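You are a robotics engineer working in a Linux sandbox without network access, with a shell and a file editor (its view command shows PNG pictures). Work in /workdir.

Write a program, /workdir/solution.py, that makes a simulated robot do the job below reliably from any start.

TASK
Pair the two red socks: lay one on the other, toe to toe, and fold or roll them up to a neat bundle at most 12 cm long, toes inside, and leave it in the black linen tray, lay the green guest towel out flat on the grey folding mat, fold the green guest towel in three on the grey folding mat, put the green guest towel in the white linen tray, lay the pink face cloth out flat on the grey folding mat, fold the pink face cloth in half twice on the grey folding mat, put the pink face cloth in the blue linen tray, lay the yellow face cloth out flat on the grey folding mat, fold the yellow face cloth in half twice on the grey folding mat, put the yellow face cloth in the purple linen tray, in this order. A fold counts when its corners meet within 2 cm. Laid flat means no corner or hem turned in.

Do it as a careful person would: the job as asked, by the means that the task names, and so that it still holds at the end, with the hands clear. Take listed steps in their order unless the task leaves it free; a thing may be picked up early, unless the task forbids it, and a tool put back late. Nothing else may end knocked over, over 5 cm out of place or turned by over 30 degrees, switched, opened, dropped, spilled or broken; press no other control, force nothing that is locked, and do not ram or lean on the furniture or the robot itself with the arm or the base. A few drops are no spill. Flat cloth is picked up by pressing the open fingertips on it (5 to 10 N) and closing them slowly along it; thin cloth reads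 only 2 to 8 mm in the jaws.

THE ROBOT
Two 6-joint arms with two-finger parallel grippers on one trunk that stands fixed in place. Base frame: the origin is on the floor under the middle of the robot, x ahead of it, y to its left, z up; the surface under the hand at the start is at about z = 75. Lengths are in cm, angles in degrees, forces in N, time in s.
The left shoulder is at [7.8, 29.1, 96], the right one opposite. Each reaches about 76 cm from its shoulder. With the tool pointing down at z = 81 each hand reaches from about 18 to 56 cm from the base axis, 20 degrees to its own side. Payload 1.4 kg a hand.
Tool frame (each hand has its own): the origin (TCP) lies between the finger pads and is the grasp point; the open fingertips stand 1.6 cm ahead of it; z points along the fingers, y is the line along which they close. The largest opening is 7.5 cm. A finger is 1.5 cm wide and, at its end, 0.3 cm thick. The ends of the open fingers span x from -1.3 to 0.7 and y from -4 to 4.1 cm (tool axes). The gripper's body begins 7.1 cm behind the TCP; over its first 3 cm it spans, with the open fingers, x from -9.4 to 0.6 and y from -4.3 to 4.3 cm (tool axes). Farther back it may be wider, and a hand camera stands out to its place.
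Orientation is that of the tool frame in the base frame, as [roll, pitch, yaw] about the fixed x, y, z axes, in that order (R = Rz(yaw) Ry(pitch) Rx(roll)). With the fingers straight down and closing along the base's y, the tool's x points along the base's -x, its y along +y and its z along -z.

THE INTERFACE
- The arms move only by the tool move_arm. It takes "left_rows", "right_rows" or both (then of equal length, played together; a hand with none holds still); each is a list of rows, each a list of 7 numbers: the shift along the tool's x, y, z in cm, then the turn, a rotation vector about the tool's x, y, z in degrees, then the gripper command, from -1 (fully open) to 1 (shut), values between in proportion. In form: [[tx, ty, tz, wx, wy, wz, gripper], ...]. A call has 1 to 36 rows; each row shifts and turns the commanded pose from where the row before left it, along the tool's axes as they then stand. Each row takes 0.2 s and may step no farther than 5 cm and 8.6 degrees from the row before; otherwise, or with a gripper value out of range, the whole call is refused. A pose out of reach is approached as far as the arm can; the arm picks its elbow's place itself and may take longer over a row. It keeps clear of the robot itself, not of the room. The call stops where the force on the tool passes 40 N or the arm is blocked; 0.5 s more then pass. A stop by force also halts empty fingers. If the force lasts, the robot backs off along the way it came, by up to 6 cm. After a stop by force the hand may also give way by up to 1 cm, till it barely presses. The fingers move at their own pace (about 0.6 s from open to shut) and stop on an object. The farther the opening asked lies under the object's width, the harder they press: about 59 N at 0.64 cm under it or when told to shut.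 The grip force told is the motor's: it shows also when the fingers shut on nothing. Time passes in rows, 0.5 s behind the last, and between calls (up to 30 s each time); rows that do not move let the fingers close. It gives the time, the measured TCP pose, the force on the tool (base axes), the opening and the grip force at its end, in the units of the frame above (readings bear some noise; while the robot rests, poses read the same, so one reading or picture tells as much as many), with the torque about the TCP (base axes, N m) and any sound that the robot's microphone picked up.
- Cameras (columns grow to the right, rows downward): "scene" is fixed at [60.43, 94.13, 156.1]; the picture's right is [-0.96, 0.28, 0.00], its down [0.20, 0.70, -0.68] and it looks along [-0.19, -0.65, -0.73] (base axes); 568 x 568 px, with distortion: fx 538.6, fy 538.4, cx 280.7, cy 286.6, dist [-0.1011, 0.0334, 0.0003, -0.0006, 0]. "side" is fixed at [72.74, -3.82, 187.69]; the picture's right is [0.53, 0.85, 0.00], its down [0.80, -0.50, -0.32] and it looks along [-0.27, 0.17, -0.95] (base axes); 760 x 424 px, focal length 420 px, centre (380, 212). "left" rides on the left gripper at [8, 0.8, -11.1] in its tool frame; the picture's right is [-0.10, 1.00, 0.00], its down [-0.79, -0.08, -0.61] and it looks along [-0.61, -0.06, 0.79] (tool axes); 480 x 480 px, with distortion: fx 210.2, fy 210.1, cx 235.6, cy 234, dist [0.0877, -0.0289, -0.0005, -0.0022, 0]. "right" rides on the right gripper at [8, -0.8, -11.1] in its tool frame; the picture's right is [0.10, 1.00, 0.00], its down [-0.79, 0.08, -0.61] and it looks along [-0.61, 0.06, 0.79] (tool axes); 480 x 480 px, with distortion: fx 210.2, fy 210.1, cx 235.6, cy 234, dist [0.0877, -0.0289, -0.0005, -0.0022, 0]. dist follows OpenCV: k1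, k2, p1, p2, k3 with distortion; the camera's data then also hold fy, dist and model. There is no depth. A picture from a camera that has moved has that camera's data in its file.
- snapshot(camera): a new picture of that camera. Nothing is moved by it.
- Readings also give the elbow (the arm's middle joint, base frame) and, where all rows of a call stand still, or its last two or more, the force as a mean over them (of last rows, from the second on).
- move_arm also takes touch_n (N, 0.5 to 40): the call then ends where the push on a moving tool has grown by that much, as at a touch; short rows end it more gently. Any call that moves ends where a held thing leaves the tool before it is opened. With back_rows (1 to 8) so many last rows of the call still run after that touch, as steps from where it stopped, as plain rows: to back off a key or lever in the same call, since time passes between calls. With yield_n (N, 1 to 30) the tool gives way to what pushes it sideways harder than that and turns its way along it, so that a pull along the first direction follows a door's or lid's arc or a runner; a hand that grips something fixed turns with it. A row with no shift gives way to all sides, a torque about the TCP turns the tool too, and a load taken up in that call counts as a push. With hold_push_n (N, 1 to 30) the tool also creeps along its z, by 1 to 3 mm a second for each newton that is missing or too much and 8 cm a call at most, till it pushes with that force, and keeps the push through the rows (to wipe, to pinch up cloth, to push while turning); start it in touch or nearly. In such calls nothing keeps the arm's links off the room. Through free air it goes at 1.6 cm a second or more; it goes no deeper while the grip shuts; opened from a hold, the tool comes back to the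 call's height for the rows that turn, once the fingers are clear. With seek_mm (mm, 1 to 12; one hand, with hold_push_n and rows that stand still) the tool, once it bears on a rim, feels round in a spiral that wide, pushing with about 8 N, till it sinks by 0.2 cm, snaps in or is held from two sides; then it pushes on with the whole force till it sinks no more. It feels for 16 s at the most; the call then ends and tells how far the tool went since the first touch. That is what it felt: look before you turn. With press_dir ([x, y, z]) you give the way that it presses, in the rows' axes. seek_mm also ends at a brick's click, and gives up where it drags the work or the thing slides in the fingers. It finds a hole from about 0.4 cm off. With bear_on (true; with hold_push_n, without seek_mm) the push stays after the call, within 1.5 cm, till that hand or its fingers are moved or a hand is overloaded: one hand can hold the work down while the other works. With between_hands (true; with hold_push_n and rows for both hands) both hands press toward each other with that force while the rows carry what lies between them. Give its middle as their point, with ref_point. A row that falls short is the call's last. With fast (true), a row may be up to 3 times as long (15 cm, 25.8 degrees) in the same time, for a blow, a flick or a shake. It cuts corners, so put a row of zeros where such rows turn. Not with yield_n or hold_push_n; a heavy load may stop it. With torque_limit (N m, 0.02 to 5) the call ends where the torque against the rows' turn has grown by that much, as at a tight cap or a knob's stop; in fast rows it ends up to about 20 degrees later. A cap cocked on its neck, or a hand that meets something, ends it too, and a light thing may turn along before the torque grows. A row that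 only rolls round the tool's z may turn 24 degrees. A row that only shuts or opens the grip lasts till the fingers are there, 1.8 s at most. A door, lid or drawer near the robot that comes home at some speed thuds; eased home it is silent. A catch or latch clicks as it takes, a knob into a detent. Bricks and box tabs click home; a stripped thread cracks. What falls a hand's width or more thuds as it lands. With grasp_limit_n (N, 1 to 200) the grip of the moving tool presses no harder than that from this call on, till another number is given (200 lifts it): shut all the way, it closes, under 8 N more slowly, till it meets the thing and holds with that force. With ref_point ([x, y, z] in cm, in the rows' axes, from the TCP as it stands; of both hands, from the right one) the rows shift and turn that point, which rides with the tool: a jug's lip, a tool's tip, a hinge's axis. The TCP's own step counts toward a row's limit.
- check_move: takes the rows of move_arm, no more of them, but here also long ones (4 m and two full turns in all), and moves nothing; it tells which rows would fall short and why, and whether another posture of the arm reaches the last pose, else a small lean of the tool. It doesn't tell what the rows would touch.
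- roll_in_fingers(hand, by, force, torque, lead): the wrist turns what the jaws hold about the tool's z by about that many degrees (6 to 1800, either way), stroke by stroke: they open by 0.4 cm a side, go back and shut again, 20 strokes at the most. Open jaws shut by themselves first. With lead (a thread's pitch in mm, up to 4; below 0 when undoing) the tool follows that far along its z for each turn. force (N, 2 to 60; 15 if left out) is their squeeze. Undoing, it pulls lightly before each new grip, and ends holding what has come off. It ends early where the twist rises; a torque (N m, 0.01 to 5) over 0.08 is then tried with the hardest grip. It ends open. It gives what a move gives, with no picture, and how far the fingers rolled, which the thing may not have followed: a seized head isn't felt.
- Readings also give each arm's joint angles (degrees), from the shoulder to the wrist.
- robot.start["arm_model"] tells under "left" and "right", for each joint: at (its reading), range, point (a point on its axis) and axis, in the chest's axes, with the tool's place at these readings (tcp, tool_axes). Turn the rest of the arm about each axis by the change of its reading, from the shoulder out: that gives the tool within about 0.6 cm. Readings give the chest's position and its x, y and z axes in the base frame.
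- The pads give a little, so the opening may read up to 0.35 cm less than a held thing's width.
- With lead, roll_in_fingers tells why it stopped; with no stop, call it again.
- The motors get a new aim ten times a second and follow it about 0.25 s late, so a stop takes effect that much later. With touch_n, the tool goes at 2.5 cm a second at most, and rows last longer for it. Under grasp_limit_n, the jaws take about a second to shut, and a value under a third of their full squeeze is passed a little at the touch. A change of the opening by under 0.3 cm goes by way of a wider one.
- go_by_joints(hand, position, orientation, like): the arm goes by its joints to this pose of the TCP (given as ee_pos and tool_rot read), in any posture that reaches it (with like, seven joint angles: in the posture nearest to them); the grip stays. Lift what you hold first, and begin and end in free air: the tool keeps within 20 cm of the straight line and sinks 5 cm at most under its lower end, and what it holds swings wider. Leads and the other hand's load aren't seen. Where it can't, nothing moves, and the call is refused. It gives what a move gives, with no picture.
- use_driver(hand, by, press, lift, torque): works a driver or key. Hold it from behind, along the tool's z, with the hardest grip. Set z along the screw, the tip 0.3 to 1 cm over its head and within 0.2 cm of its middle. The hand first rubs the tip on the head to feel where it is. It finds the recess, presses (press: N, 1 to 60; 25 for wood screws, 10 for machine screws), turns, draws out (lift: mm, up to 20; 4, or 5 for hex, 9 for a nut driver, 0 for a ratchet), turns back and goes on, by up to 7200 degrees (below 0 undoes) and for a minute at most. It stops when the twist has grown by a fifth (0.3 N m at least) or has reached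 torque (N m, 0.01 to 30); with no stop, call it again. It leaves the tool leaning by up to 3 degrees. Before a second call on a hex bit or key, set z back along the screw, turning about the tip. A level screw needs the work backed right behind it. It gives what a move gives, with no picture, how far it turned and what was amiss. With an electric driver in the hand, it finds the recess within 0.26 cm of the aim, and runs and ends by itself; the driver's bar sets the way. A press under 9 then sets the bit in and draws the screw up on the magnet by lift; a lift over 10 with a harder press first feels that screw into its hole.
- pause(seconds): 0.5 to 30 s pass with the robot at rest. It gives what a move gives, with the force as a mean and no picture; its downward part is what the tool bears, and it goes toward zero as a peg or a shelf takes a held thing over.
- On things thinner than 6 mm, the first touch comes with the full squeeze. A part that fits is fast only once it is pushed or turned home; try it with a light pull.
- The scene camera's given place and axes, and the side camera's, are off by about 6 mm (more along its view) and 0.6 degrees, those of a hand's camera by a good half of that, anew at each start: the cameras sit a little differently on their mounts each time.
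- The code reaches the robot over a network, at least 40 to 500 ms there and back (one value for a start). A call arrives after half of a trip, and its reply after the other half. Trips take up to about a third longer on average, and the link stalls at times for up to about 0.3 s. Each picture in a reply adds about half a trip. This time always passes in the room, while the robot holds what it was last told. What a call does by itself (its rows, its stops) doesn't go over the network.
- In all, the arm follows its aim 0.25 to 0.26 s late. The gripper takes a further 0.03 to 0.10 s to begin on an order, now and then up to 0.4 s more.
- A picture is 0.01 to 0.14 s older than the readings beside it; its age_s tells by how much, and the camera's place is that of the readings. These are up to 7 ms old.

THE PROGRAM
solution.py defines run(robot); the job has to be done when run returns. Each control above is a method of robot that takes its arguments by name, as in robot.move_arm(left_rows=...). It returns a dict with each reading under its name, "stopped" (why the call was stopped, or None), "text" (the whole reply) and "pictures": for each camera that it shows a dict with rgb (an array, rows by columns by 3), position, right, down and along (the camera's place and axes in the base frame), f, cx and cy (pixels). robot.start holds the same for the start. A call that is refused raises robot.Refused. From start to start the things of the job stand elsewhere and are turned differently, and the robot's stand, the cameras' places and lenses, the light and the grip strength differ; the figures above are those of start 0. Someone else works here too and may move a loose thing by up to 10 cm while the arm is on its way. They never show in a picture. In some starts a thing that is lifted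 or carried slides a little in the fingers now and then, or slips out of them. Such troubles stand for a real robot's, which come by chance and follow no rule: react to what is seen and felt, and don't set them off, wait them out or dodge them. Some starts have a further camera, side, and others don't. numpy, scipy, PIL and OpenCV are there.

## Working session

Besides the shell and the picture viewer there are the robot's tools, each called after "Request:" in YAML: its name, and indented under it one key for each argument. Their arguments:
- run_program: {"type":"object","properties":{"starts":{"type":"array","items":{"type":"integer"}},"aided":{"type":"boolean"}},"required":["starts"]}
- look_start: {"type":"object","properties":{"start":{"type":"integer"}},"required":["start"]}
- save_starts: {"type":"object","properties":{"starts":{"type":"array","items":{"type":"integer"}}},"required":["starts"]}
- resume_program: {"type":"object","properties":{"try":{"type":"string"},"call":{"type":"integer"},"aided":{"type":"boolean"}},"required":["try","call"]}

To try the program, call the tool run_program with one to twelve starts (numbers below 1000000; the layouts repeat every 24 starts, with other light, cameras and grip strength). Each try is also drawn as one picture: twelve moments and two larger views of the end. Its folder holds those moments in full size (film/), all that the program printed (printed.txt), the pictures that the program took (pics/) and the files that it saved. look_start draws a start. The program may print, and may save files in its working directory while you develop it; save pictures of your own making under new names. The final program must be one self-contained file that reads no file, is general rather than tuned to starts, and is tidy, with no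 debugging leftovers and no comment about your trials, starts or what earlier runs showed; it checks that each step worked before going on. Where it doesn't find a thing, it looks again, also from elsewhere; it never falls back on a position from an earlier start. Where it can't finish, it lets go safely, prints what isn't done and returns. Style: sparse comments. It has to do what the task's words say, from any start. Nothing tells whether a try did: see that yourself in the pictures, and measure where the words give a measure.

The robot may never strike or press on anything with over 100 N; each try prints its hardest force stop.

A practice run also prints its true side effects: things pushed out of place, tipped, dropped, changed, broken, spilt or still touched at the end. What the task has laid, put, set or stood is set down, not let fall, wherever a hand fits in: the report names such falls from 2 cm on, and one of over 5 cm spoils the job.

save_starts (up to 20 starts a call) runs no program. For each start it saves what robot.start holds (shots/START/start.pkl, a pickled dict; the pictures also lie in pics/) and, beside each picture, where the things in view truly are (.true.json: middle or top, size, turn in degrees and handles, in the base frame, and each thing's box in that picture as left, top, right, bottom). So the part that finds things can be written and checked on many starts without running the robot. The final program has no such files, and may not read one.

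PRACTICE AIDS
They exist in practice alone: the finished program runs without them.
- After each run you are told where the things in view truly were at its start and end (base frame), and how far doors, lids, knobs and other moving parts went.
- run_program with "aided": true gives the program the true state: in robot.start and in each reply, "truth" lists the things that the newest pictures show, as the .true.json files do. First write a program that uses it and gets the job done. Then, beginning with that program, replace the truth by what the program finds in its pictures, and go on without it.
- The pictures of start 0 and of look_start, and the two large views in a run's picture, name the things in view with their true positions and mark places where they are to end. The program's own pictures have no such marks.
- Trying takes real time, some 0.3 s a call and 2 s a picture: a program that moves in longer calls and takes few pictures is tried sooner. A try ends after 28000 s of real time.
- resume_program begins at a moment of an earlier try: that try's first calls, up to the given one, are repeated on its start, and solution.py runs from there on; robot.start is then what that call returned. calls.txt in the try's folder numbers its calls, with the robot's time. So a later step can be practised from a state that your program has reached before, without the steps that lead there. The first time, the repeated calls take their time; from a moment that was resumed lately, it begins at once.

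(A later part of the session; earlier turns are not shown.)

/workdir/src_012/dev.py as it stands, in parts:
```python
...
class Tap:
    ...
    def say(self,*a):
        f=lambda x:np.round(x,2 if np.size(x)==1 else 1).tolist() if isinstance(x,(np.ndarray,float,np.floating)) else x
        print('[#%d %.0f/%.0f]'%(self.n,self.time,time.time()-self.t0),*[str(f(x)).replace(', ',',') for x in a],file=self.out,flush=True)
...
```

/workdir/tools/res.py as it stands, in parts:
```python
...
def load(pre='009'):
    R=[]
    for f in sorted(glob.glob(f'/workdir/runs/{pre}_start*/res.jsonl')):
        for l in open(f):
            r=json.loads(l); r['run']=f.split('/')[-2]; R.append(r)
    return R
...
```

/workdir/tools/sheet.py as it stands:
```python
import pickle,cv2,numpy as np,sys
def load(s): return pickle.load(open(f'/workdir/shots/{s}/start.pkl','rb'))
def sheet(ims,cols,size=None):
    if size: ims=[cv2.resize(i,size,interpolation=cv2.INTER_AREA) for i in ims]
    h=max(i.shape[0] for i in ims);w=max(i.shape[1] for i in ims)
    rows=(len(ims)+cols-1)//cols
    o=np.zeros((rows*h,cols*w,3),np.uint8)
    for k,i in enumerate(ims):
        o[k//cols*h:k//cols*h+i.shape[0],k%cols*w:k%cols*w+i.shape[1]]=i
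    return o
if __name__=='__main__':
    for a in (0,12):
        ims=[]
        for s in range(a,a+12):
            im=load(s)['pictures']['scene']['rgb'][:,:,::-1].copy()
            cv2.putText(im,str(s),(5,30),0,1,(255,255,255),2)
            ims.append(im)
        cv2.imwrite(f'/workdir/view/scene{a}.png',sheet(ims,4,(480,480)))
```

```bash
cd /workdir; cat src/x_base.py src/x_t.py src/x_dev.py; cat /tmp/top.py; cat tools/hem.py tools/hem2.py; cat build.sh; cat tools/fake.py; ls runs | sed 's/_.*//' | uniq -c
```

```text
import base64, zlib
class Exp(Valet):
    def restore(self):
        s=pickle.loads(zlib.decompress(base64.b64decode(STATES[self.robot.no]))); w=self.world
        w.x=np.array(s['x']); w.info=np.frombuffer(s['info'],np.float32).reshape(45,45).astype(float); w.cast={k:np.array(v) for k,v in s['cast'].items()}; w.fixed=s['fixed']
        w.info+=1e-3*np.eye(45)
        for c,(p,y) in s['trays'].items(): self.trays[c].centre,self.trays[c].yaw=None if p is None else np.array(p),y
        self.looks={h:3 for h in HANDS}; self.slack=0.5
    def C(self): return self.robot.true(self.L.name)
    def peek(self,tag,cams):
        for c in cams: self.robot.keep(tag,[self.look(c,**({'own':False} if c in HANDS else {}))])
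        self.robot.say('PEEK',tag,self.C(),*[x for h in cams if h in HANDS for x in (h,self.tip(h),self.gap(h),self.force(h))])
    def see(self,tag,around=None,layers=1):
        o=self.survey(self.L.colour,self.world.mat(shrink=4) if around is None else around,CLOTH_Z+0.25*(layers-1))[0]
        self.robot.say('SEE',tag,self.C(),sides(o.quad()),self.robot.T[self.L.name].get('top_z')); return o
def run(robot):
    tap=Tap(robot,1500); f=Exp(tap); tap.rig=f; f.restore(); f.L=LINENS[tap.no%3]
    try: trial(f,tap)
    except (Exception,TimeUp): tap.say('ABORT',traceback.format_exc()[-500:])
def skewfold(f,o,way,skews,share=1.0,turn=2.0,bite=2.6,arc=0.55,away=0.0,height=1.3,tuck=0.0):
    tap=f.robot; q=o.quad(); k=side_facing(q,way); (a,b,c,d),out=np.roll(q,-k,0),outward(q)[k]; spots=[]
    for s,corner,far in((1,a,d),(-1,b,c)):
        skew=skews[int(corner[0]>(a[0]+b[0])/2)]; along=s*unit(b-a)
        sp=Spot(corner+bite*(along-out),heading(out)-s*skew,6,bite/np.abs(toward(skew)).max()+1.0,1,4.0,over=True,turn=turn*s*skew)
        sp.ends=corner+share*(far-corner)+bite*(along+out)+vec(0,tuck); spots.append(sp)
    cost,grips=f.plan_over(spots); tap.say('cost',cost,*[x for h,g in grips.items() for x in (h,g.spot.point,g.ends,g.out,g.yaw)])
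    assert cost<BLOCKED and f.pinch(o,grips); f.peek('shut',[])
    paths=arcs(grips,height,arc); f.carry(paths,2.5); f.peek('end',[])
    tap.say('axes',*[x for h,g in grips.items() for x in (h,rotvec(f.pose(h)[1]@g.turned(1).T))])
    f.play({h:[(*f.aim(h),jaws(3.5))]*3 for h in HANDS}); f.peek('open',[])
    f.let_go(grips,away={h:-out*away for h in HANDS}); return f.see('half',layers=2)

def order(C,way,crease):
    C=np.array(C); i=np.argsort(C[:,:2]@way); lo,hi=i[:2],i[2:]; lo=lo[np.argsort(C[lo,2])]; hi=hi[np.argsort(-C[hi,2])]; return np.r_[lo,hi]
def rel(f,tag,idx,way,crease,*tips):
    C=f.C()[idx]; B=np.array([at(-way,0),at(-crease,0),UP]); o=at(C[0],75.3)
    f.robot.say('REL',tag,'L1',C[0],'L2 L3 L4 tip',*[B@(p-o) for p in list(C[1:])+list(tips)],'max %.1f'%np.linalg.norm(C[:,None,:2]-C[:,:2],axis=-1).max())
def fold2(f,o,way,crease,inset,skew,dip,bite,lip,height,tilt=0,away=0,arc=0.6,anchor=1.0,squeeze=10.0):
    tap=f.robot; tap.P.update(anchor=anchor,squeeze=squeeze); q=o.quad(); k=side_facing(q,way); (a,b,c,d),out=np.roll(q,-k,0),outward(q)[k]
    s,corner,far=min(((1,a,d),(-1,b,c)),key=lambda t:t[1]@crease); along=s*unit(b-a); idx=order(f.C(),way,crease); way,crease=out,along; rel(f,'before',idx,way,crease,f.C()[idx[2]])
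    sp=Spot(corner+inset*along-bite*out,heading(out)-s*skew,5,bite/np.abs(toward(skew)).max()+lip,2,dip,over=True,turn=2*s*skew); sp.ends=far+inset*along+bite*out
    cost,grips=f.plan_over([sp]); (h,g),=grips.items(); tap.say('cost',cost,h,g.spot.point,g.ends,g.out,g.yaw)
    assert cost<BLOCKED and f.pinch(o,grips); rel(f,'shut',idx,way,crease,f.tip(h)); f.peek('shut',[h])
    path=arcs(grips,height,arc)[h]; n=len(path); path=[(p,tipped(-toward(g.out+sp.spin(g.out)),-tilt*(i+1)/n)@R) for i,(p,R) in enumerate(path)]
    f.carry({h:path[:5]},2.5); rel(f,'top',idx,way,crease,f.tip(h))
    f.carry({h:path[5:]},2.0); rel(f,'end',idx,way,crease,f.tip(h)); f.peek('end',[h])
    f.play({h:[(*f.aim(h),jaws(4.0))]*3}); rel(f,'open',idx,way,crease,f.tip(h)); f.peek('open',[h])
    f.let_go(grips,away={h:-out*away}); o=f.see('quarter',rectangle(far+6*along+6*out,0,(14,14)),4); rel(f,'quarter',idx,way,crease); return o,idx,way,crease
def lift(f,o,idx,way,crease,inset,dip,bite,lip,keep,squeeze=14.0,side=None):
    tap=f.robot; tap.P.update(anchor=1.0,squeeze=squeeze); q=o.quad(); k=side_facing(q,-way if side is None else side); (a,b,c,d),out=np.roll(q,-k,0),outward(q)[k]
    s,corner=min(((1,a),(-1,b)),key=lambda t:t[1]@(crease+way)); along=s*unit(b-a)
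    sp=Spot(corner+inset*along-bite*out,heading(out),5,bite+lip,4,dip); cost,grips=cheapest([f.plan_pinch({h:sp}) for h in HANDS]); (h,g),=grips.items(); tap.say('cost',cost,h,g.spot.point,g.yaw)
    assert cost<BLOCKED and f.pinch(o,grips); rel(f,'shut',idx,way,crease,f.tip(h)); f.peek('shut',[h])
    R=tipped(-out,keep)@g.turned(0); back=at(-out,0); hang=12.5-bite
    f.carry({h:[(g.tip+(0.6*back+UP)*hang*t,between((g.tip,g.axes),(g.tip,R),t)[1]) for t in(0.3,0.6,0.9)]+[(g.tip+0.6*back*hang+UP*(hang+6),R)]},3.0); rel(f,'hang',idx,way,crease,f.tip(h)); f.peek('hang',[other(h),'scene'])
    tap.say('foot',f.robot.true(f.L.name,'corners'),f.tip(h))
    end=at(g.tip+at(along,0)*4,MAT_Z+1.6); run,fall=-back*hang,UP*(hang-1)
    f.carry({h:[(end-run+UP*(hang+4),R)]+[(end-run*(1-t-0.3*t*(1-t))+fall*(1-t+0.3*t*(1-t)),R) for t in np.linspace(0,1,6)]},2.0); rel(f,'laid',idx,way,crease,f.tip(h))
    f.let_go(grips,2.0,away={h:out*(bite+0.5)*(keep>0)}); o2=f.see('stowed',o.pts+4*along,4); rel(f,'stowed',idx,way,crease); tap.say('bias',(o2.centre-o.centre-4*along)@out,(o2.centre-o.centre-4*along)@along); return o2
def trial(f,tap):
    run=int(os.getcwd().split('/')[-1][:3]); tap.P.update(push=4.0,squeeze=10.0,anchor1=1.0)
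    o=f.see('flat'); o=skewfold(f,o,vec(1,0),(10,10),away=3.0); way,crease=vec(0,-1),vec(1,0)
    if run==18: r=fold2(f,o,way,crease,3.0,0,18,2.7,1.0,1.9,away=3); lift(f,*r,4.5,45,3.5,1.0,0)
    if run==19: r=fold2(f,o,way,crease,4.0,0,42,2.2,0.8,2.2,tilt=35,away=3); lift(f,*r,4.5,45,3.5,1.0,40)
class Lab(Valet):
    """dev experiment: one linen over and over, a make-believe tray on the mat, nudges by the truth"""
    virtual=True
    def find_tray(self,colour):
        if colour=='black' or not self.virtual: return super().find_tray(colour)
        t=Tray(colour,TRAY_SIZES[colour]); t.virtual=True; r=self.robot.rng
        t.centre=self.on_mat(r.uniform(-2,1),float(np.clip(12-self.world.x[1],-8,5))); t.yaw=r.uniform(-12,12)+(r.uniform(-30,30) if colour!='white' else 0)
        return t
    def moved_tray(self,hand,tray):
        return 0.0 if hasattr(tray,'virtual') else super().moved_tray(hand,tray)
    def plan_pinch(self,spots):
        if getattr(self,'stowing',0) and 'right' in spots: return 99.0,super().plan_pinch(spots)[1]
        return super().plan_pinch(spots)
    def plan_stow(self,*a):
        self.stowing=1
        try: return super().plan_stow(*a)
        finally: self.stowing=0
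    def fold(self,linen,outline,plan,act,layers,sizes,stage):
        outline,crease=super().fold(linen,outline,plan,act,layers,sizes,stage); tap=self.robot; r=tap.rng
        if stage=='part': return outline,crease
        keep=dict(tap.V)
        if r.random()<P_IRON:
            tap.fresh(); q=outline.quad(); e,out=handle(q,crease); L=sides(q)[side_facing(q,crease)]
            tap.planned('iron',linen,outline,0,{},crease); push=tap.vary('ipush',8.0,20.0)
            for s in ((-0.25,0.25) if L>18 else (0,)):
                self.stroke(outline,e-out*0.9+perp(out)*L*s,perp(out)*0.01,layers[1],push,perp(out),6.0)
            outline=self.survey(linen.colour,outline.pts,outline.patch.z)[0]; tap.note('iron_'+stage,linen,outline,True,size=sizes[1])
        if r.random()<P_NUDGE:
            tap.fresh(); q=outline.quad(); C=tap.true(linen.name); mid=q.mean(0)
            open_=q[np.argsort(q@crease)[:2]]; best=None
            for c in open_:
                near=C[np.linalg.norm(C[:,:2]-c,axis=1)<5]
                if len(near)<(2 if stage!='third' else 1): continue
                top=near[near[:,2].argmax()][:2]; goal=c if stage=='third' else near[np.argsort(near[:,2])[:-1]][:,:2].mean(0)
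                if best is None or norm(goal-top)>norm(best[1]-best[0]): best=top,goal
            if best is not None:
                top,goal=best; d=goal-top; d=unit(d)*np.clip(norm(d),1.0,2.5); inward=outward(q)[(outward(q)@(top-mid))>0]; inward=-inward.sum(0) if len(inward)==2 else unit(mid-top)*1.4
                p=top+inward*tap.vary('in',1.8,3.2); tap.planned('nudge',linen,outline,0,{},d); tap.plan['at']=p; tap.plan['corner']=top
                self.stroke(outline,p,d*1.2,layers[1],tap.vary('npush',1.0,2.5,6.0))
                outline=self.survey(linen.colour,outline.pts,outline.patch.z)[0]; tap.note('nudge_'+stage,linen,outline,True,size=sizes[1])
        return outline,crease
    def cycle(self,linen,afresh):
        self.slack=0.5; tap=self.robot
        fold=self.fold_in_three if linen.size[0]>linen.size[1] else self.fold_in_four
        outline,size,layers,handles=fold(linen,self.lay_out(linen,afresh))
        self.virtual=time.time()-tap.t0<CAP-LAST
        self.stow(linen,outline,size,layers,handles)
        return not self.virtual
def run(robot):
    tap=Tap(robot,CAP); f=Lab(tap); tap.rig=f; tap.use_oracle=ORACLE; tap.P.update(FIXED)
    try:
        f.get_bearings()
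        tap.say('trays',*[x for t in f.found_trays() for x in (t.colour,t.centre,tap.tray_error(t))])
        try: tap.say('JOB socks'); f.do_socks(); tap.say('DONE socks')
        except Exception: tap.say('FAILED',traceback.format_exc()[-600:]); f.stand_down()
        L=LINENS[tap.no%3]; bad=0
        for n in range(CYCLES):
            try:
                tap.say('JOB',L.name)
                if f.cycle(L,n>0): break
                tap.say('DONE',L.name)
            except Upset as u: tap.say('UPSET',u); f.stand_down()
            except Exception:
                tap.say('FAILED',traceback.format_exc()[-600:]); f.stand_down(); bad+=1
                if bad>3: break
        f.stand_down(); tap.say('END')
    except (Exception,TimeUp): tap.say('ABORT',traceback.format_exc()[-300:])
CAP=4500; LAST=700; CYCLES=30; ORACLE=5.0; P_IRON=0.25; P_NUDGE=0.5; FIXED=dict(extra=0,sockslack=2.5)
def top_corner(view, colour, quad, k, z, LEVEL=0.5, THR=0.62, LEN=45):
    """Where the top layer ends at corner k, by the shadows under its hems; and how rumpled it lies there."""
    axes, cell, margin = np.array([unit(quad[(k + s) % 4] - quad[k]) for s in (1, -1)]), 0.1, 12
    grid = quad[k] + cell * (np.indices((115, 115)).transpose(1, 2, 0) - margin) @ axes
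    uv = view.project(raised(grid, z))
    shade = sample(np.log(view.rgb.sum(2, dtype=np.float32) + 12), uv)
    off = likeness(sample(view.ch, uv), colour) < 0.2
    runs, lines = [], 0
    for axis in (0, 1):
        dark = ndimage.gaussian_filter(shade, np.roll((1.5, 2.5), axis), order=np.roll((2, 0), axis))
        noise = np.median(np.abs(dark[~off])) * 1.5
        edge = np.maximum(np.clip(dark / (LEVEL*0.01+3*noise) , 0, 1), off).astype(np.float32)
        edge = ndimage.maximum_filter1d(edge, 3, axis)
        lines = np.maximum(lines, edge)
        best = 0
        for slope in np.arange(-0.3, 0.31, 0.05):
            ray = cv2.line(np.zeros((2 * LEN + 1,) * 2, np.float32), (LEN, LEN), (2 * LEN, LEN + round(slope * LEN)), 1.0)
            best = np.maximum(best, cv2.filter2D(edge, -1, (ray.T if axis else ray) / ray.sum()))
        runs.append(best)
    score = np.minimum(*runs)[:62, :62]
    depth = np.indices(score.shape).sum(0)
    i, j = np.unravel_index(np.argmax((score > THR) * (depth + 25 * score)), score.shape)
    ripple = float((lines[i + 8:i + 45, j + 8:j + 45] > 0.9).mean())
    return grid[i, j], ripple, (shade, lines, i, j)
"""cases of folded corners with truth"""
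import sys; sys.path.insert(0,'/workdir/tools')
from vs import *
import json
globals().update({k:v for k,v in G.items() if not k.startswith('__')})
def cases(pre,stages):
    for f in sorted(glob.glob(f'/workdir/runs/{pre}_start*/res.jsonl')):
        for l in open(f):
            r=json.loads(l)
            if r['what'] in stages and r.get('C') and r['misfit']<1.6 and 'green' not in r['name']:
                p=glob.glob(f[:-9]+'v/%03d_*'%r['k'])[0]; C=np.array(r['C']); q=np.array(r['quad'])
                for k in range(4):
                    near=C[np.linalg.norm(C[:,:2]-q[k],axis=1)<5.5]
                    if len(near)==(2 if 'half' in r['what'] else 4): yield r,p,q,k,near
if __name__=='__main__':
    ims=[]
    for r,p,q,k,near in list(cases('012',sys.argv[1].split(',')))[::int(sys.argv[2])][:28]:
        v=mkview(lv(p)['views'][0]); u,w=unit(q[(k+1)%4]-q[k]),unit(q[k-1]-q[k]); z=76.3 if len(near)==2 else 77.2
        g=np.indices((170,170)).transpose(1,2,0)*0.06-1.2; P=raised(q[k]+g[...,:1]*u+g[...,1:]*w,z)
        a=np.log(v.rgb.astype(np.float32).sum(2)+12); s=cv2.remap(a,v.project(P).astype(np.float32),None,cv2.INTER_CUBIC)
        im=np.clip(200+(s-np.median(s[60:,60:]))*420,0,255).astype(np.uint8); im=cv2.cvtColor(im,cv2.COLOR_GRAY2BGR)
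        for c in near:
            c2=v.pos+(c-v.pos)*(z-v.pos[2])/(c[2]-v.pos[2]); ab=np.linalg.solve(np.c_[u,w],c2[:2]-q[k])
            cv2.circle(im,tuple(((ab[::-1]+1.2)/0.06).astype(int).tolist()),3,(0,0,255) if c[2]==near[:,2].max() else (255,100,0),1)
        cv2.putText(im,'%d:%d z%.1f'%(r['no'],r['k'],near[:,2].max()-75.3),(40,165),0,0.4,(0,120,0),1); ims.append(im)
    cv2.imwrite('/workdir/view/a.png',sheet(ims,7))
from hem import *
exec(open('/tmp/top.py').read())
D=[(r,mkview(lv(p)['views'][0]),q,k,near) for r,p,q,k,near in cases('012',('half','nudge_half','iron_half','quarter','nudge_quarter','iron_quarter'))]
print(len(D))
HALF={}
def topof(r,near):
    C=np.array(r['C'])
    if r['what']=='half': HALF[r['no']]=np.linalg.norm(C-np.array(r['C0']),axis=1)>12
    if len(near)==2: return [c for c,m in zip(C,HALF[r['no']]) if m and np.abs(near-c).sum(1).min()<1e-6][0]
    return near[near[:,2].argmax()]
def ev(**kw):
    out=[]
    for r,v,q,k,near in D:
        z=76.4 if len(near)==2 else 77.3
        p,rip,dbg=top_corner(v,r['name'].split()[0],q,k,z,**kw); c=topof(r,near); c2=v.pos+(c-v.pos)*(z-v.pos[2])/(c[2]-v.pos[2])
        out.append((norm(p-c2[:2]),rip,dbg,r,c[2]-75.3,(p-c2[:2])@unit(q.mean(0)-q[k])))
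    return out
for kw in (dict(),dict(THR=0.85,LEN=30,LEVEL=0.1),dict(THR=0.85,LEN=25,LEVEL=0.3),dict(THR=0.75,LEN=30,LEVEL=0.4),dict(LEVEL=0.2),dict(LEVEL=1),dict(THR=0.5),dict(THR=0.75),dict(LEN=30),dict(LEN=30,THR=0.8,LEVEL=0.2),dict(LEN=45,THR=0.8,LEVEL=0.1)):
    e=np.array([o[0] for o in ev(**kw)]); print(kw,np.round(np.quantile(e,(.5,.75,.9)),2),(e>0.8).sum())
o=sorted(ev(LEN=30,THR=0.8,LEVEL=0.2),key=lambda o:-o[0]); ims=[]; print('bias',np.median([x[5] for x in o]))
for e,rip,(s,l,i,j),r,z,_ in o[:14]:
    im=cv2.cvtColor(np.clip(200+(s-np.median(s[40:,40:]))*420,0,255).astype(np.uint8),cv2.COLOR_GRAY2BGR); im[l>0.9,0]=60; im=cv2.resize(im,(170,170)); cv2.circle(im,(int(j*1.48),int(i*1.48)),4,(0,0,255),1)
    cv2.putText(im,'%d:%d e%.1f z%.1f r%.2f'%(r['no'],r['k'],e,z,rip),(2,165),0,0.38,(0,120,0),1); ims.append(im)
cv2.imwrite('/workdir/view/a.png',sheet(ims,7))
#!/bin/bash
cd /workdir/src; out=/workdir/solution.py; : > $out
for f in "$@"; do cat $f.py >> $out; printf '\n\n' >> $out; done
python3 -c "import ast;ast.parse(open('$out').read())"
"""dry run of solution.py against a kinematic stand-in with paper-like cloth, to catch crashes"""
import sys,os,json,pickle,time,numpy as np,cv2
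from scipy.spatial.transform import Rotation
s=int(sys.argv[1]); G={}
os.system(f'rm -rf /tmp/dry_start{s}'); os.makedirs(f'/tmp/dry_start{s}',exist_ok=True); os.chdir(f'/tmp/dry_start{s}')
exec(open('/workdir/solution.py').read(),G)
H=G['HANDS']; unit=G['unit']; toward=G['toward']
def rgb(t,g=130): t=G['TINTS'][t] if isinstance(t,str) else t; return [min(255,(g+4)*np.exp(t[0])-4),g,min(255,(g+4)*np.exp(t[1])-4)]
def fill(poly):
    lo=poly.min(0)-1; m=np.zeros((400,400),np.uint8); cv2.fillPoly(m,[np.round((poly-lo)/0.15).astype(np.int32)],1)
    return np.argwhere(m)[:,::-1]*0.15+lo
class Fake:
    class Refused(Exception): pass
    def __init__(self):
        self.start=d=pickle.load(open(f'/workdir/shots/{s}/start.pkl','rb'))
        self.T=T=json.load(open(f'/workdir/shots/{s}/pics/000_scene.true.json'))['things']
        self.P={h:(np.array(d[h+'_ee_pos']),Rotation.from_euler('xyz',d[h+'_tool_rot'],degrees=True).as_matrix()) for h in H}; self.t=0; self.d=dict(d)
        self.C=[]; self.hold={}; self.rays={}
        for t in T:
            if 'own_corners' not in t: continue
            oc=np.array(t['own_corners'])[:,:2]; c=np.array(t['corners'])[:,:2]
            if 'sock' in t['name']:
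                n=np.array(t['neck'][:2]); toe=oc[0]; f=unit(oc[1]-oc[0]); w=np.array([f[1],-f[0]])
                poly=np.array([toe+w*2,toe+f*3+w*4,oc[1],oc[2],oc[3],n,toe+f*2-w*1.5])
            else: poly=cv2.convexHull(oc.astype(np.float32))[:,0].astype(float)
            self.C.append(dict(t=t,pts=np.r_[oc,fill(poly)],col=t['name'].split()[0]))
        self.mat=[t for t in T if 'mat' in t['name']][0]
        for n in d['pictures']: d['pictures'][n]=self.render(n)
        d['truth']=self.truth()
    def truth(self):
        for c in self.C: c['t']['own_corners']=np.c_[c['pts'][:4],[75.6]*4].tolist()
        return json.loads(json.dumps(self.T))
    def tip(self,h): p,R=self.P[h]; return (p+1.6*R[:,2])
    def move_arm(self,**kw):
        r=dict(self.d); r['text']='time_s'; r['pictures']={}; r['stopped']=None; rel={}
        for h in H:
            for row in kw.get(h+'_rows',[]):
                p,R=self.P[h]; k=3 if kw.get('fast') else 1
                assert np.linalg.norm(row[:3])<=5*k and np.linalg.norm(row[3:6])<=8.6*k and -1<=row[6]<=1
                p=p+R@row[:3]; R=R@G['rot'](row[3:6]); self.P[h]=p,R; tp=self.tip(h)
                if row[6]>0.9 and h not in self.hold and tp[2]<77:
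                    d=[np.linalg.norm(c['pts']-tp[:2],axis=1).min() for c in self.C]; ks=[k for k in range(len(d)) if d[k]<1.5]
                    if ks: self.hold[h]=(ks,tp,G['heading'](R[:2,1]))
                if row[6]<0.9 and h in self.hold: rel[h]=self.hold.pop(h)+(tp,G['heading'](R[:2,1]))
                r[h+'_finger_gap']=max(0.3*(h in self.hold),(1-row[6])*3.75)
                q=G['inverse'](h,p,R); sl=np.minimum(q-G['LIMITS'][:,0],G['LIMITS'][:,1]-q).min()
                if sl<-4: print('slack',h,sl.round(),p.round(0),self.t)
            p,R=self.P[h]; r[h+'_ee_pos']=p; r[h+'_tool_rot']=Rotation.from_matrix(R).as_euler('xyz',degrees=True)
        if rel: self.release(list(rel.values()))
        self.t+=0.8+0.2*max(len(v) for k,v in kw.items() if k.endswith('_rows') and isinstance(v,list)); r['time_s']=self.t; self.d=r; r['truth']=self.truth()
        return r
    def release(self,rel):
        a=np.mean([x[1][:2] for x in rel],0); b=np.mean([x[3][:2] for x in rel],0)
        f=sys._getframe(); names={}
        while f: names[f.f_code.co_name]=f.f_locals; f=f.f_back
        for k in rel[0][0]:
            c=self.C[k]; P=c['pts']
            if 'pinch' in names: continue
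            if 'lay_doubled' in names:
                n=names['lay_doubled']; q=G['rectangle'](n['far']-[13.3,0],np.random.uniform(-2,2),(26.6,25.2)); c['pts']=np.r_[q[[0]],q[[0,3]]-[14,0],q[[3]],fill(q)]
            elif 'spread' in names:
                size=(25.2,39.3) if c['col']=='green' else (24.5,24.5)
                q=G['rectangle'](b+[size[0]/2-2,0],np.random.uniform(-3,3),size); c['pts']=np.r_[q,fill(q)]
            elif 'drape' in names and c['col']!='red':
                t=names['drape']['tail']; u=unit(b-t); n=G['perp'](u); q=np.array([t,(t+b)/2+8*n,b+2*u,(t+b)/2-6*n]); c['pts']=np.r_[q,fill(q)]
            elif 'turn_over' in names:
                u=unit(b-a); a=a-u*0+np.mean([g.spot.point-g.tip[:2] for g in names['turn_over']['grips'].values()],0); t=(P-(a+b)/2)@u; c['pts']=P-2*np.minimum(t,0)[:,None]*u
            else:
                th=rel[0][4]-rel[0][2] if len(rel)==1 else G['heading'](rel[0][3]-rel[1][3])-G['heading'](rel[0][1]-rel[1][1])
                gs=[names[n]['grips'] for n in('spread','lay_in','stack') if n in names]
                if gs: a=np.mean([g.spot.point for g in gs[0].values()],0)
                c['pts']=(P-a)@G['rot']([0,0,th])[:2,:2].T+b
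    def render(self,camera):
        p=dict(self.start['pictures'][camera])
        if camera in self.P:
            p0=np.array(self.start[camera+'_ee_pos']); R0=Rotation.from_euler('xyz',self.start[camera+'_tool_rot'],degrees=True).as_matrix(); q,R=self.P[camera]; D=R@R0.T
            p['position']=q+D@(p['position']-p0)
            for k in ('right','down','along'): p[k]=D@p[k]
        v=G['View'](camera,p); h,w=p['rgb'].shape[:2]
        if camera not in self.rays: self.rays[camera]=v.ideal(np.indices((w,h)).T.reshape(-1,2))
        d=self.rays[camera]@v.R.T; xy=(v.pos+d*((75.4-v.pos[2])/np.minimum(d[:,2],-1e-3))[:,None])[:,:2]
        tex=np.zeros((1200,700,3),np.uint8); tex[:]=rgb('wood'); pix=lambda x:np.round((x-[-10,-100])/0.16).astype(np.int32)
        cv2.fillPoly(tex,[pix(G['rectangle'](np.array(self.mat['top'][:2]),self.mat['yaw'],self.mat['size']))],rgb('grey'))
        for t in self.T:
            if t['name'].startswith('linen'):
                col={'sock':rgb('grey',25),'towel':rgb('grey',220),'pink':rgb('blue'),'yellow':rgb('purple',90)}[t['name'].split()[1]]
                cv2.fillPoly(tex,[pix(G['rectangle'](np.array(t['top'][:2]),t['yaw'],np.array(t['size'])+0.6))],col)
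        for c in self.C:
            m=np.zeros(tex.shape[:2],np.uint8); q=np.clip(pix(c['pts']),0,[699,1199]); m[q[:,1],q[:,0]]=1
            tex[cv2.morphologyEx(m,cv2.MORPH_CLOSE,np.ones((3,3),np.uint8))>0]=rgb(c['col'],70 if c['col']=='red' else 130)
        p['rgb']=cv2.remap(tex,((xy-[-10,-100])/0.16).reshape(h,w,2).astype(np.float32),None,cv2.INTER_LINEAR)
        return p
    def snapshot(self,camera):
        self.t+=0.4
        return {'pictures':{camera:self.render(camera)},'text':'','truth':self.truth(),'time_s':self.t}
if __name__=='__main__':
    G['View'].fingertips=lambda self,g:g; G['CYCLES']=int(os.environ.get('CYCLES',2)); G['LAST']=float(os.environ.get('LAST',0))
    t0=time.process_time(); G['run'](Fake()); L=[l[:150] for l in open('say.txt').read().split('\n') if any(w in l for w in (sys.argv[2].split(',') if len(sys.argv)>2 else ['PLAN','UPSET','DONE','FAIL','Error','END','ABORT','stack','Failed']))]; print('\n'.join(L[:60])); print('cpu',time.process_time()-t0)
      1 003
      6 004
     12 005
      2 006
     12 007
      2 008
     12 009
      1 010
      1 011
     12 012
      1 013
      1 014
      1 015
      1 016
      1 017
      1 018
      1 019
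```

```bash
cd /workdir; cat tools/vs.py tools/zoom.py tools/res.py tools/lay.py
```

```text
"""vs.py COLS SIZE globs...: sheet of kept views; TOP=half (cm) draws them from above around the outline"""
import pickle,glob,sys,cv2,numpy as np,os
sys.path.insert(0,'/workdir/tools')
from sheet import sheet
G={}
exec(''.join(open(f'/workdir/src/{n}.py').read()+'\n' for n in 'a_base b_view c_world d_rig e_see'.split()),G)
def lv(f): return pickle.load(open(f,'rb'))
def mkview(d):
    v=G['View'](d['name'],dict(rgb=d['rgb'],position=d['pos'],right=d['R'][:,0],down=d['R'][:,1],along=d['R'][:,2],f=d['K'][0,0],fy=d['K'][1,1],cx=d['K'][0,2],cy=d['K'][1,2],dist=d['dist']))
    v.free=np.unpackbits(d['free'])[:v.free.size].reshape(v.free.shape).astype(np.float32)
    c=d.get('cast')
    if c is not None and len(c)==3: v.ch-=c
    else: v.balance(np.r_[c if c is not None else (0,0),4.4],G['raised'](np.mgrid[18:66:1.5,-45:45:1.5].reshape(2,-1).T,75.3))
    return v
def top(views,centre,half,size,z=75.7):
    g=np.indices((size,size)).transpose(1,2,0)*(2*half/(size-1)); grid=G['raised'](centre+half-g,z)
    out=np.zeros((size,size,3),np.uint8); best=np.zeros((size,size))
    for v in views:
        uv=v.project(grid); w=(G['sample'](np.ones_like(v.free),uv)>0.99)*(0.01+(G['sample'](v.free,uv)>0.99))*(v.K[0,0]*(v.pos[2]-z)/((grid-v.pos)**2).sum(-1))
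        im=cv2.remap(v.rgb,uv.astype(np.float32),None,cv2.INTER_CUBIC); m=w>best; out[m]=im[m][:,::-1]; best=np.maximum(best,w)
    return out,lambda p:tuple(np.round((centre+half-np.array(p)[:2])[::-1]*(size-1)/(2*half)).astype(int).tolist())
def pic(f,size=None,half=None):
    d=lv(f)
    if half and d['pts']:
        P=np.concatenate(d['pts']); c=(P.max(0)+P.min(0))/2
        im,px=top([mkview(v) for v in d['views']],c,half,size)
        if os.environ.get('GAM'): im=(255*(im/255.)**0.6).astype(np.uint8)
        col=os.path.basename(f)[4:-4]
        if 'grey folding mat' in d['T'] and not os.environ.get('PLAIN'):
            off=d['mat'][:2]-np.array(d['T']['grey folding mat']['top'][:2])
            for n,t in d['T'].items():
                if n.startswith(col) and 'own_corners' in t:
                    for k,p in enumerate(t['own_corners']): cv2.circle(im,px(np.array(p[:2])+off),3,[(255,0,0),(0,0,0),(255,255,255),(255,0,255)][k],1)
    else:
        im=d['views'][0]['rgb'][:,:,::-1].copy()
        if d['views'][0]['name']!='scene': im=im[::-1,::-1].copy()
        if size: im=cv2.resize(im,(size,size),interpolation=cv2.INTER_AREA)
    cv2.putText(im,f.split('/')[-3].split('_start')[-1]+' '+os.path.basename(f)[:-4]+' #%d'%d['n'],(4,14),0,0.45,(0,255,255),1)
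    return im
if __name__=='__main__':
    fs=[f for p in sys.argv[3:] for f in sorted(glob.glob('/workdir/runs/'+p+('' if p.endswith('.pkl') else '.pkl')))]
    cv2.imwrite('/workdir/view/a.png',sheet([pic(f,int(sys.argv[2]),float(os.environ.get('TOP',0))) for f in fs],int(sys.argv[1]))); print(len(fs))
"""zoom.py COLS SIZE HALF run:k ...: upright virtual camera aimed at the cloth, from every kept view"""
import sys; sys.path.insert(0,'/workdir/tools')
from vs import *
def aim(v,c,half,size,T=None):
    w=G['unit'](c-v.pos); r=G['unit'](np.cross(w,[0,0,1.0])) if abs(w[2])<0.97 else np.array([0,-1.0,0]); r=G['unit'](r-w*(r@w)); d=np.cross(w,r)
    g=np.indices((size,size)).transpose(1,2,0)*(2*half/(size-1))-half
    im=cv2.remap(v.rgb,v.project(c+g[...,1:]*r+g[...,:1]*d).astype(np.float32),None,cv2.INTER_CUBIC)[:,:,::-1].copy()
    def px(p):
        e=p-v.pos; e=e*(np.linalg.norm(c-v.pos)/(e@w)); return tuple(np.round((np.array([e@r,e@d])+half)*(size-1)/(2*half)).astype(int).tolist())
    return (255*(im/255.)**0.75).astype(np.uint8),px
if __name__=='__main__':
    ims=[]; size=int(sys.argv[2])
    for a in sys.argv[4:]:
        run,ks=a.split(':'); pre,s=run.split('_')
        for k in ks.split(','):
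            for f in glob.glob(f'/workdir/runs/{pre}_start{s}/v/{int(k):03d}_*'):
                d=lv(f); off=np.r_[d['mat'][:2]-np.array(d['T']['grey folding mat']['top'][:2]),0]; col=os.environ.get('COL') or ['green','pink','yellow'][int(s)%3]
                ts=[t for n,t in d['T'].items() if n.startswith(col) and 'own_corners' in t]; c=np.array(ts[0]['corners']).mean(0)+off; c[2]=76.3
                for vd in d['views'][:int(os.environ.get('NV',1))]:
                    im,px=aim(mkview(vd),c,float(sys.argv[3]),size)
                    if not os.environ.get('PLAIN'):
                        for t in ts:
                            for j,p in enumerate(t['own_corners']): cv2.circle(im,px(np.array(p)+off),3,[(255,0,0),(0,0,0),(255,255,255),(255,0,255)][j],1)
                    cv2.putText(im,s+' '+os.path.basename(f)[:-4],(4,14),0,0.45,(0,255,255),1); ims.append(im)
    cv2.imwrite('/workdir/view/a.png',sheet(ims,int(sys.argv[1]))); print(len(ims))
import json,glob,sys,numpy as np
def load(pre='009'):
    R=[]
    for f in sorted(glob.glob(f'/workdir/runs/{pre}_start*/res.jsonl')):
        for l in open(f):
            r=json.loads(l); r['run']=f.split('/')[-2]; R.append(r)
    return R
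if __name__=='__main__':
    R=load(sys.argv[1])
    for w in sys.argv[2].split(','):
        print('==',w)
        for r in R:
            if r['what']==w:
                q=np.array(r['quad']); s=np.linalg.norm(np.roll(q,-1,0)-q,axis=1)
                print(r['no'],'k%d'%r['k'],r['name'][:3],'t%d'%r['t'],'err',r['err'] and round(r['err'],1),int(bool(r['verdict'])),'mis %.1f'%r['misfit'],np.round(s,1).tolist(),'top',r['top'],'open',r['open'],'way',np.round(r.get('way',0),1).tolist(),'/'.join(h[0] for h in r.get('grips',{})),' '.join(f'{k}={v}' for k,v in r['V'].items()))
import sys,glob,re
for f in sorted(glob.glob('/workdir/runs/%s_start*/say.txt'%sys.argv[1])):
    out=[]; cur=None
    for l in open(f):
        m=re.match(r'\[#(\d+) (\d+)/(\d+)\] +(\S+) ?(.*)',l)
        if not m: continue
        n,t,_,w,rest=m.groups(); t=int(t)
        if w=='JOB' and 'socks' not in rest: cur=[t,'',rest[:3],n]
        elif cur and w=='hold': cur[1]+=' 2' if 'left' in rest and 'right' in rest else ' 1'
        elif cur and w=='NOTE' and rest.startswith('flat'):
            o=re.search(r'err None (\S+)',rest); cur[1]+='(%s)'%o.group(1)[-2:] if o else ''
        elif cur and w=='!' and 'left the tool' in rest: cur[1]+='x'
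        elif cur and w=='!' and 'force' in rest: cur[1]+='F'
        elif cur and w=='clear': cur[1]+=' C'
        elif cur and w in('PLAN','UPSET','FAILED','ABORT'): out.append('   #%s %s %ds%s %s'%(cur[3],cur[2],t-cur[0],cur[1],'' if w=='PLAN' else w)); cur=None
    print(f.split('/')[-2]); print('\n'.join(o[:260] for o in out))
```

```bash
cd /workdir; export OMP_NUM_THREADS=1; python3 - <<'P'
import sys,re,glob; sys.path.insert(0,'tools')
from res import *
R=load('012')
for L in (1,1.3,2,3,4):
    g=[(r['gap'],r['dip'],r['no']) for r in R if r['what']=='pinch' and r['layers']==L]
    a=np.array(g); 
    if len(a): print(L,len(a),'gap q',np.round(np.quantile(a[:,0],(0,.1,.25,.5,.75,.9,1)),2))
for f in sorted(glob.glob('runs/012_start*/say.txt')):
    print(f[9:-8],end=': ')
    for l in open(f):
        if 'DONE socks' in l or 'FAILED' in l: print(l[:30].strip(),end=''); break
        if ' shut ' in l: print('(%s)'%' '.join(re.findall(r'\] ([\d.]+ [\d.]+)',l)),end=' ')
        if 'SOCKS' in l: w=l.split(); print(w[3][:4],'%.0f/%.1f'%(float(w[4]),float(w[5])),end=' ')
        if 'UPSET' in l: print('UPSET',end=' ')
    print()
P
python3 tools/res.py 012 stowed | cut -c1-230
```

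```text
1 642 gap q [0.   0.33 0.41 0.56 0.9  1.43 4.58]
1.3 9 gap q [1.49 1.51 1.67 1.88 1.96 1.98 2.04]
2 34 gap q [0.29 0.39 0.5  1.09 1.45 1.66 3.97]
3 2 gap q [0.79 0.87 0.99 1.18 1.38 1.5  1.58]
4 26 gap q [0.42 0.68 0.9  1.15 1.9  7.22 7.42]
start41: look 185/28.8 (0.27 17.0) look 185/28.7 (0.35 16.8) look 184/28.7 (0.37 16.7) look 185/28.9 (0.3 18.2) look 184/28.8 (0.36 16.3) look 184/28.7 (0.36 14.1) look 183/28.7 (0.43 17.7) look 183/28.7 (0.31 16.9) look 184/28.7 (0.0 42.1) look 184/28.7 (1.19 12.3) look 183/28.7 (0.34 16.9) look 184/28.7 (0.49 17.8) look 32/6.0 look 30/6.0 (0.34 14.2) look 115/23.9 (0.49 16.8) look 164/29.1 (1.67 10.0) UPSET [#152 357/1642] FAILED Traceba
start43: look 184/28.8 (0.23 19.6 0.24 26.5) look 209/29.1 (0.29 17.3) fold 133/18.7 (0.64 5.6) fold 79/10.2 (1.88 6.8) stow 79/11.9 [#40 105/685] DONE socks
start46: 
start62: look 183/28.7 (0.19 25.8 0.25 19.8) look 204/28.7 (0.43 10.8) fold 114/17.4 (1.2 7.5) fold 77/10.7 (1.83 6.3) stow 92/13.9 [#40 87/697] DONE socks
start72: look 183/28.8 (0.25 30.8 0.23 14.9) look 193/28.8 (0.61 11.6) fold 104/17.0 (0.85 10.6) fold 69/9.7 (1.88 9.3) stow 78/11.4 [#42 88/758] DONE socks
start73: look 187/28.7 (0.27 17.8 0.25 21.4) look 220/29.2 (0.4 17.4) UPSET look 212/28.3 (4.58 15.2) UPSET [#41 75/1198] FAILED Traceback
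start74: look 184/28.7 (0.22 27.2 0.22 25.5) look 195/28.6 (0.39 11.7) fold 117/18.2 (1.01 10.1) fold 82/10.5 (1.49 9.2) stow 94/14.1 [#42 89/606] DONE socks
start75: look 185/28.8 (0.27 8.3 0.26 8.3) look 205/29.0 (0.37 20.2) fold 115/17.5 (0.83 6.9) fold 74/10.0 (1.97 6.0) UPSET look 122/17.4 (0.87 7.0) UPSET look 120/17.6 (0.89 6.6) UPSET look 120/17.3 (0.88 9.2) UPSET 
start76: look 178/28.4 (0.28 8.7 0.27 8.6) look 195/28.6 (0.43 5.5) fold 116/18.2 (1.14 4.7) fold 79/11.4 (1.96 5.7) stow 88/13.3 [#42 90/545] DONE socks
start77: look 183/28.6 (0.23 24.3 0.21 21.8) look 196/29.4 (0.49 10.0) fold 104/16.9 (0.87 11.4) fold 78/11.0 (1.52 10.8) stow 79/11.7 [#42 92/673] DONE socks
start81: look 181/28.6 (0.23 27.9 0.27 9.5) look 201/28.8 (0.36 14.9) fold 117/17.9 (0.42 19.7) fold 85/11.5 (1.67 9.6) stow 73/11.2 [#40 107/678] DONE socks
start84: look 183/28.7 (0.23 30.5 0.26 9.2) look 199/28.8 (0.4 9.8) fold 117/18.0 (0.72 19.7) fold 80/11.1 (2.04 6.1) stow 86/12.9 [#42 97/701] DONE socks
== stowed
43 k106 pin t1015 err 5.3 0 mis 1.8 [12.5, 15.8, 14.0, 13.1] top 78.7 open 0.33 way [0.7, -0.7] l by=knot bite=0.75 lip=0.6 dip=9.0 anchor=1.0 push=4.0 squeeze=8.0 drag=1.5 peel=0.3 tilt=0 open=2.0
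62 k43 yel t370 err 5.9 0 mis 3.3 [12.9, 12.7, 13.8, 15.2] top 79.4 open 0.31 way [-0.6, -0.8] l by=knot bite=0.4 lip=1.1 dip=5.0 anchor=0.0 push=4.0 squeeze=14.0 drag=0.0 peel=0.3 tilt=30 open=2.0
62 k62 yel t535 err 3.7 0 mis 1.7 [13.0, 12.6, 13.1, 12.8] top 79.6 open 0.3 way [0.0, -1.0] l by=spine bite=0.75 lip=0.6 dip=14.0 anchor=0.6 push=4.0 squeeze=14.0 drag=1.5 peel=0.3 tilt=0 open=2.0
62 k105 yel t922 err 4.5 1 mis 0.8 [12.9, 12.9, 14.0, 12.5] top 79.0 open 0.3 way [-0.2, 1.0] l by=mid bite=0.75 lip=0.6 dip=14.0 anchor=1.3 push=4.0 squeeze=8.0 drag=0.0 peel=0.85 tilt=0 open=2.0
74 k30 yel t253 err 3.4 1 mis 1.2 [13.3, 13.0, 12.0, 12.0] top 79.2 open 0.29 way [1.0, 0.2] l by=any bite=0.75 lip=0.6 dip=9.0 anchor=1.0 push=7.0 squeeze=8.0 drag=0.0 peel=0.3 tilt=30 open=3.5
74 k83 yel t705 err 4.0 0 mis 2.3 [13.2, 13.5, 12.4, 14.1] top 78.4 open 0.3 way [0.6, 0.8] l by=mid bite=0.75 lip=0.6 dip=9.0 anchor=1.3 push=4.0 squeeze=8.0 drag=1.5 peel=0.85 tilt=30 open=3.5
74 k143 yel t1272 err 6.6 0 mis 3.6 [16.2, 12.9, 11.9, 12.4] top 79.6 open 0.3 way [1.0, -0.0] l by=any bite=0.4 lip=1.1 dip=14.0 anchor=1.0 push=4.0 squeeze=14.0 drag=0.0 peel=0.85 tilt=30 open=3.5
76 k122 pin t1129 err 3.1 1 mis 1.1 [13.4, 13.0, 13.8, 12.8] top 79.2 open 0.29 way [1.0, 0.1] l by=spine bite=0.4 lip=1.1 dip=14.0 anchor=0.0 push=7.0 squeeze=8.0 drag=1.5 peel=0.3 tilt=0 open=3.5
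76 k161 pin t1490 err 16.7 0 mis 3.4 [12.2, 19.0, 16.2, 23.3] top 80.9 open 0.46 way [0.0, 1.0] l by=any bite=0.75 lip=1.1 dip=14.0 anchor=0.0 push=4.0 squeeze=14.0 drag=1.5 peel=0.85 tilt=30 open=3.5
77 k33 yel t279 err 4.8 0 mis 2.3 [12.1, 13.4, 14.0, 11.6] top 79.6 open 0.28 way [-0.2, -1.0] l by=spine bite=0.4 lip=0.6 dip=9.0 anchor=1.3 push=7.0 squeeze=8.0 drag=0.0 peel=0.3 tilt=30 open=2.0
77 k68 yel t592 err 7.1 0 mis 3.1 [16.2, 13.3, 12.4, 11.5] top 78.8 open 0.3 way [0.1, 1.0] l by=near bite=0.4 lip=1.1 dip=14.0 anchor=1.0 push=4.0 squeeze=14.0 drag=0.0 peel=0.3 tilt=30 open=3.5
77 k111 yel t970 err 9.3 0 mis 6.1 [14.1, 16.9, 14.0, 14.2] top 80.7 open 0.3 way [0.5, -0.9] l by=spine bite=0.75 lip=1.1 dip=5.0 anchor=1.3 push=4.0 squeeze=14.0 drag=0.0 peel=0.85 tilt=30 open=2.0
77 k161 yel t1387 err 17.5 0 mis 4.8 [22.5, 13.7, 24.3, 14.7] top 79.7 open 0.44 way [-0.7, 0.7] l by=corner bite=0.4 lip=0.6 dip=9.0 anchor=0.0 push=4.0 squeeze=8.0 drag=0.0 peel=0.3 tilt=0 open=3.5
84 k35 gre t334 err 3.7 1 mis 1.0 [25.9, 11.9, 25.4, 13.9] top 79.5 open 0.32 way [1.0, -0.1] l by=end bite=0.75 lip=0.6 dip=14.0 anchor=0.0 push=4.0 squeeze=14.0 drag=0.0 peel=0.3 tilt=30 open=3.5
84 k72 gre t707 err 4.9 0 mis 1.4 [12.4, 27.7, 14.1, 25.4] top 78.8 open 0.34 way [1.0, 0.0] l by=end bite=0.75 lip=1.1 dip=5.0 anchor=0.6 push=7.0 squeeze=14.0 drag=1.5 peel=0.3 tilt=30 open=2.0
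```

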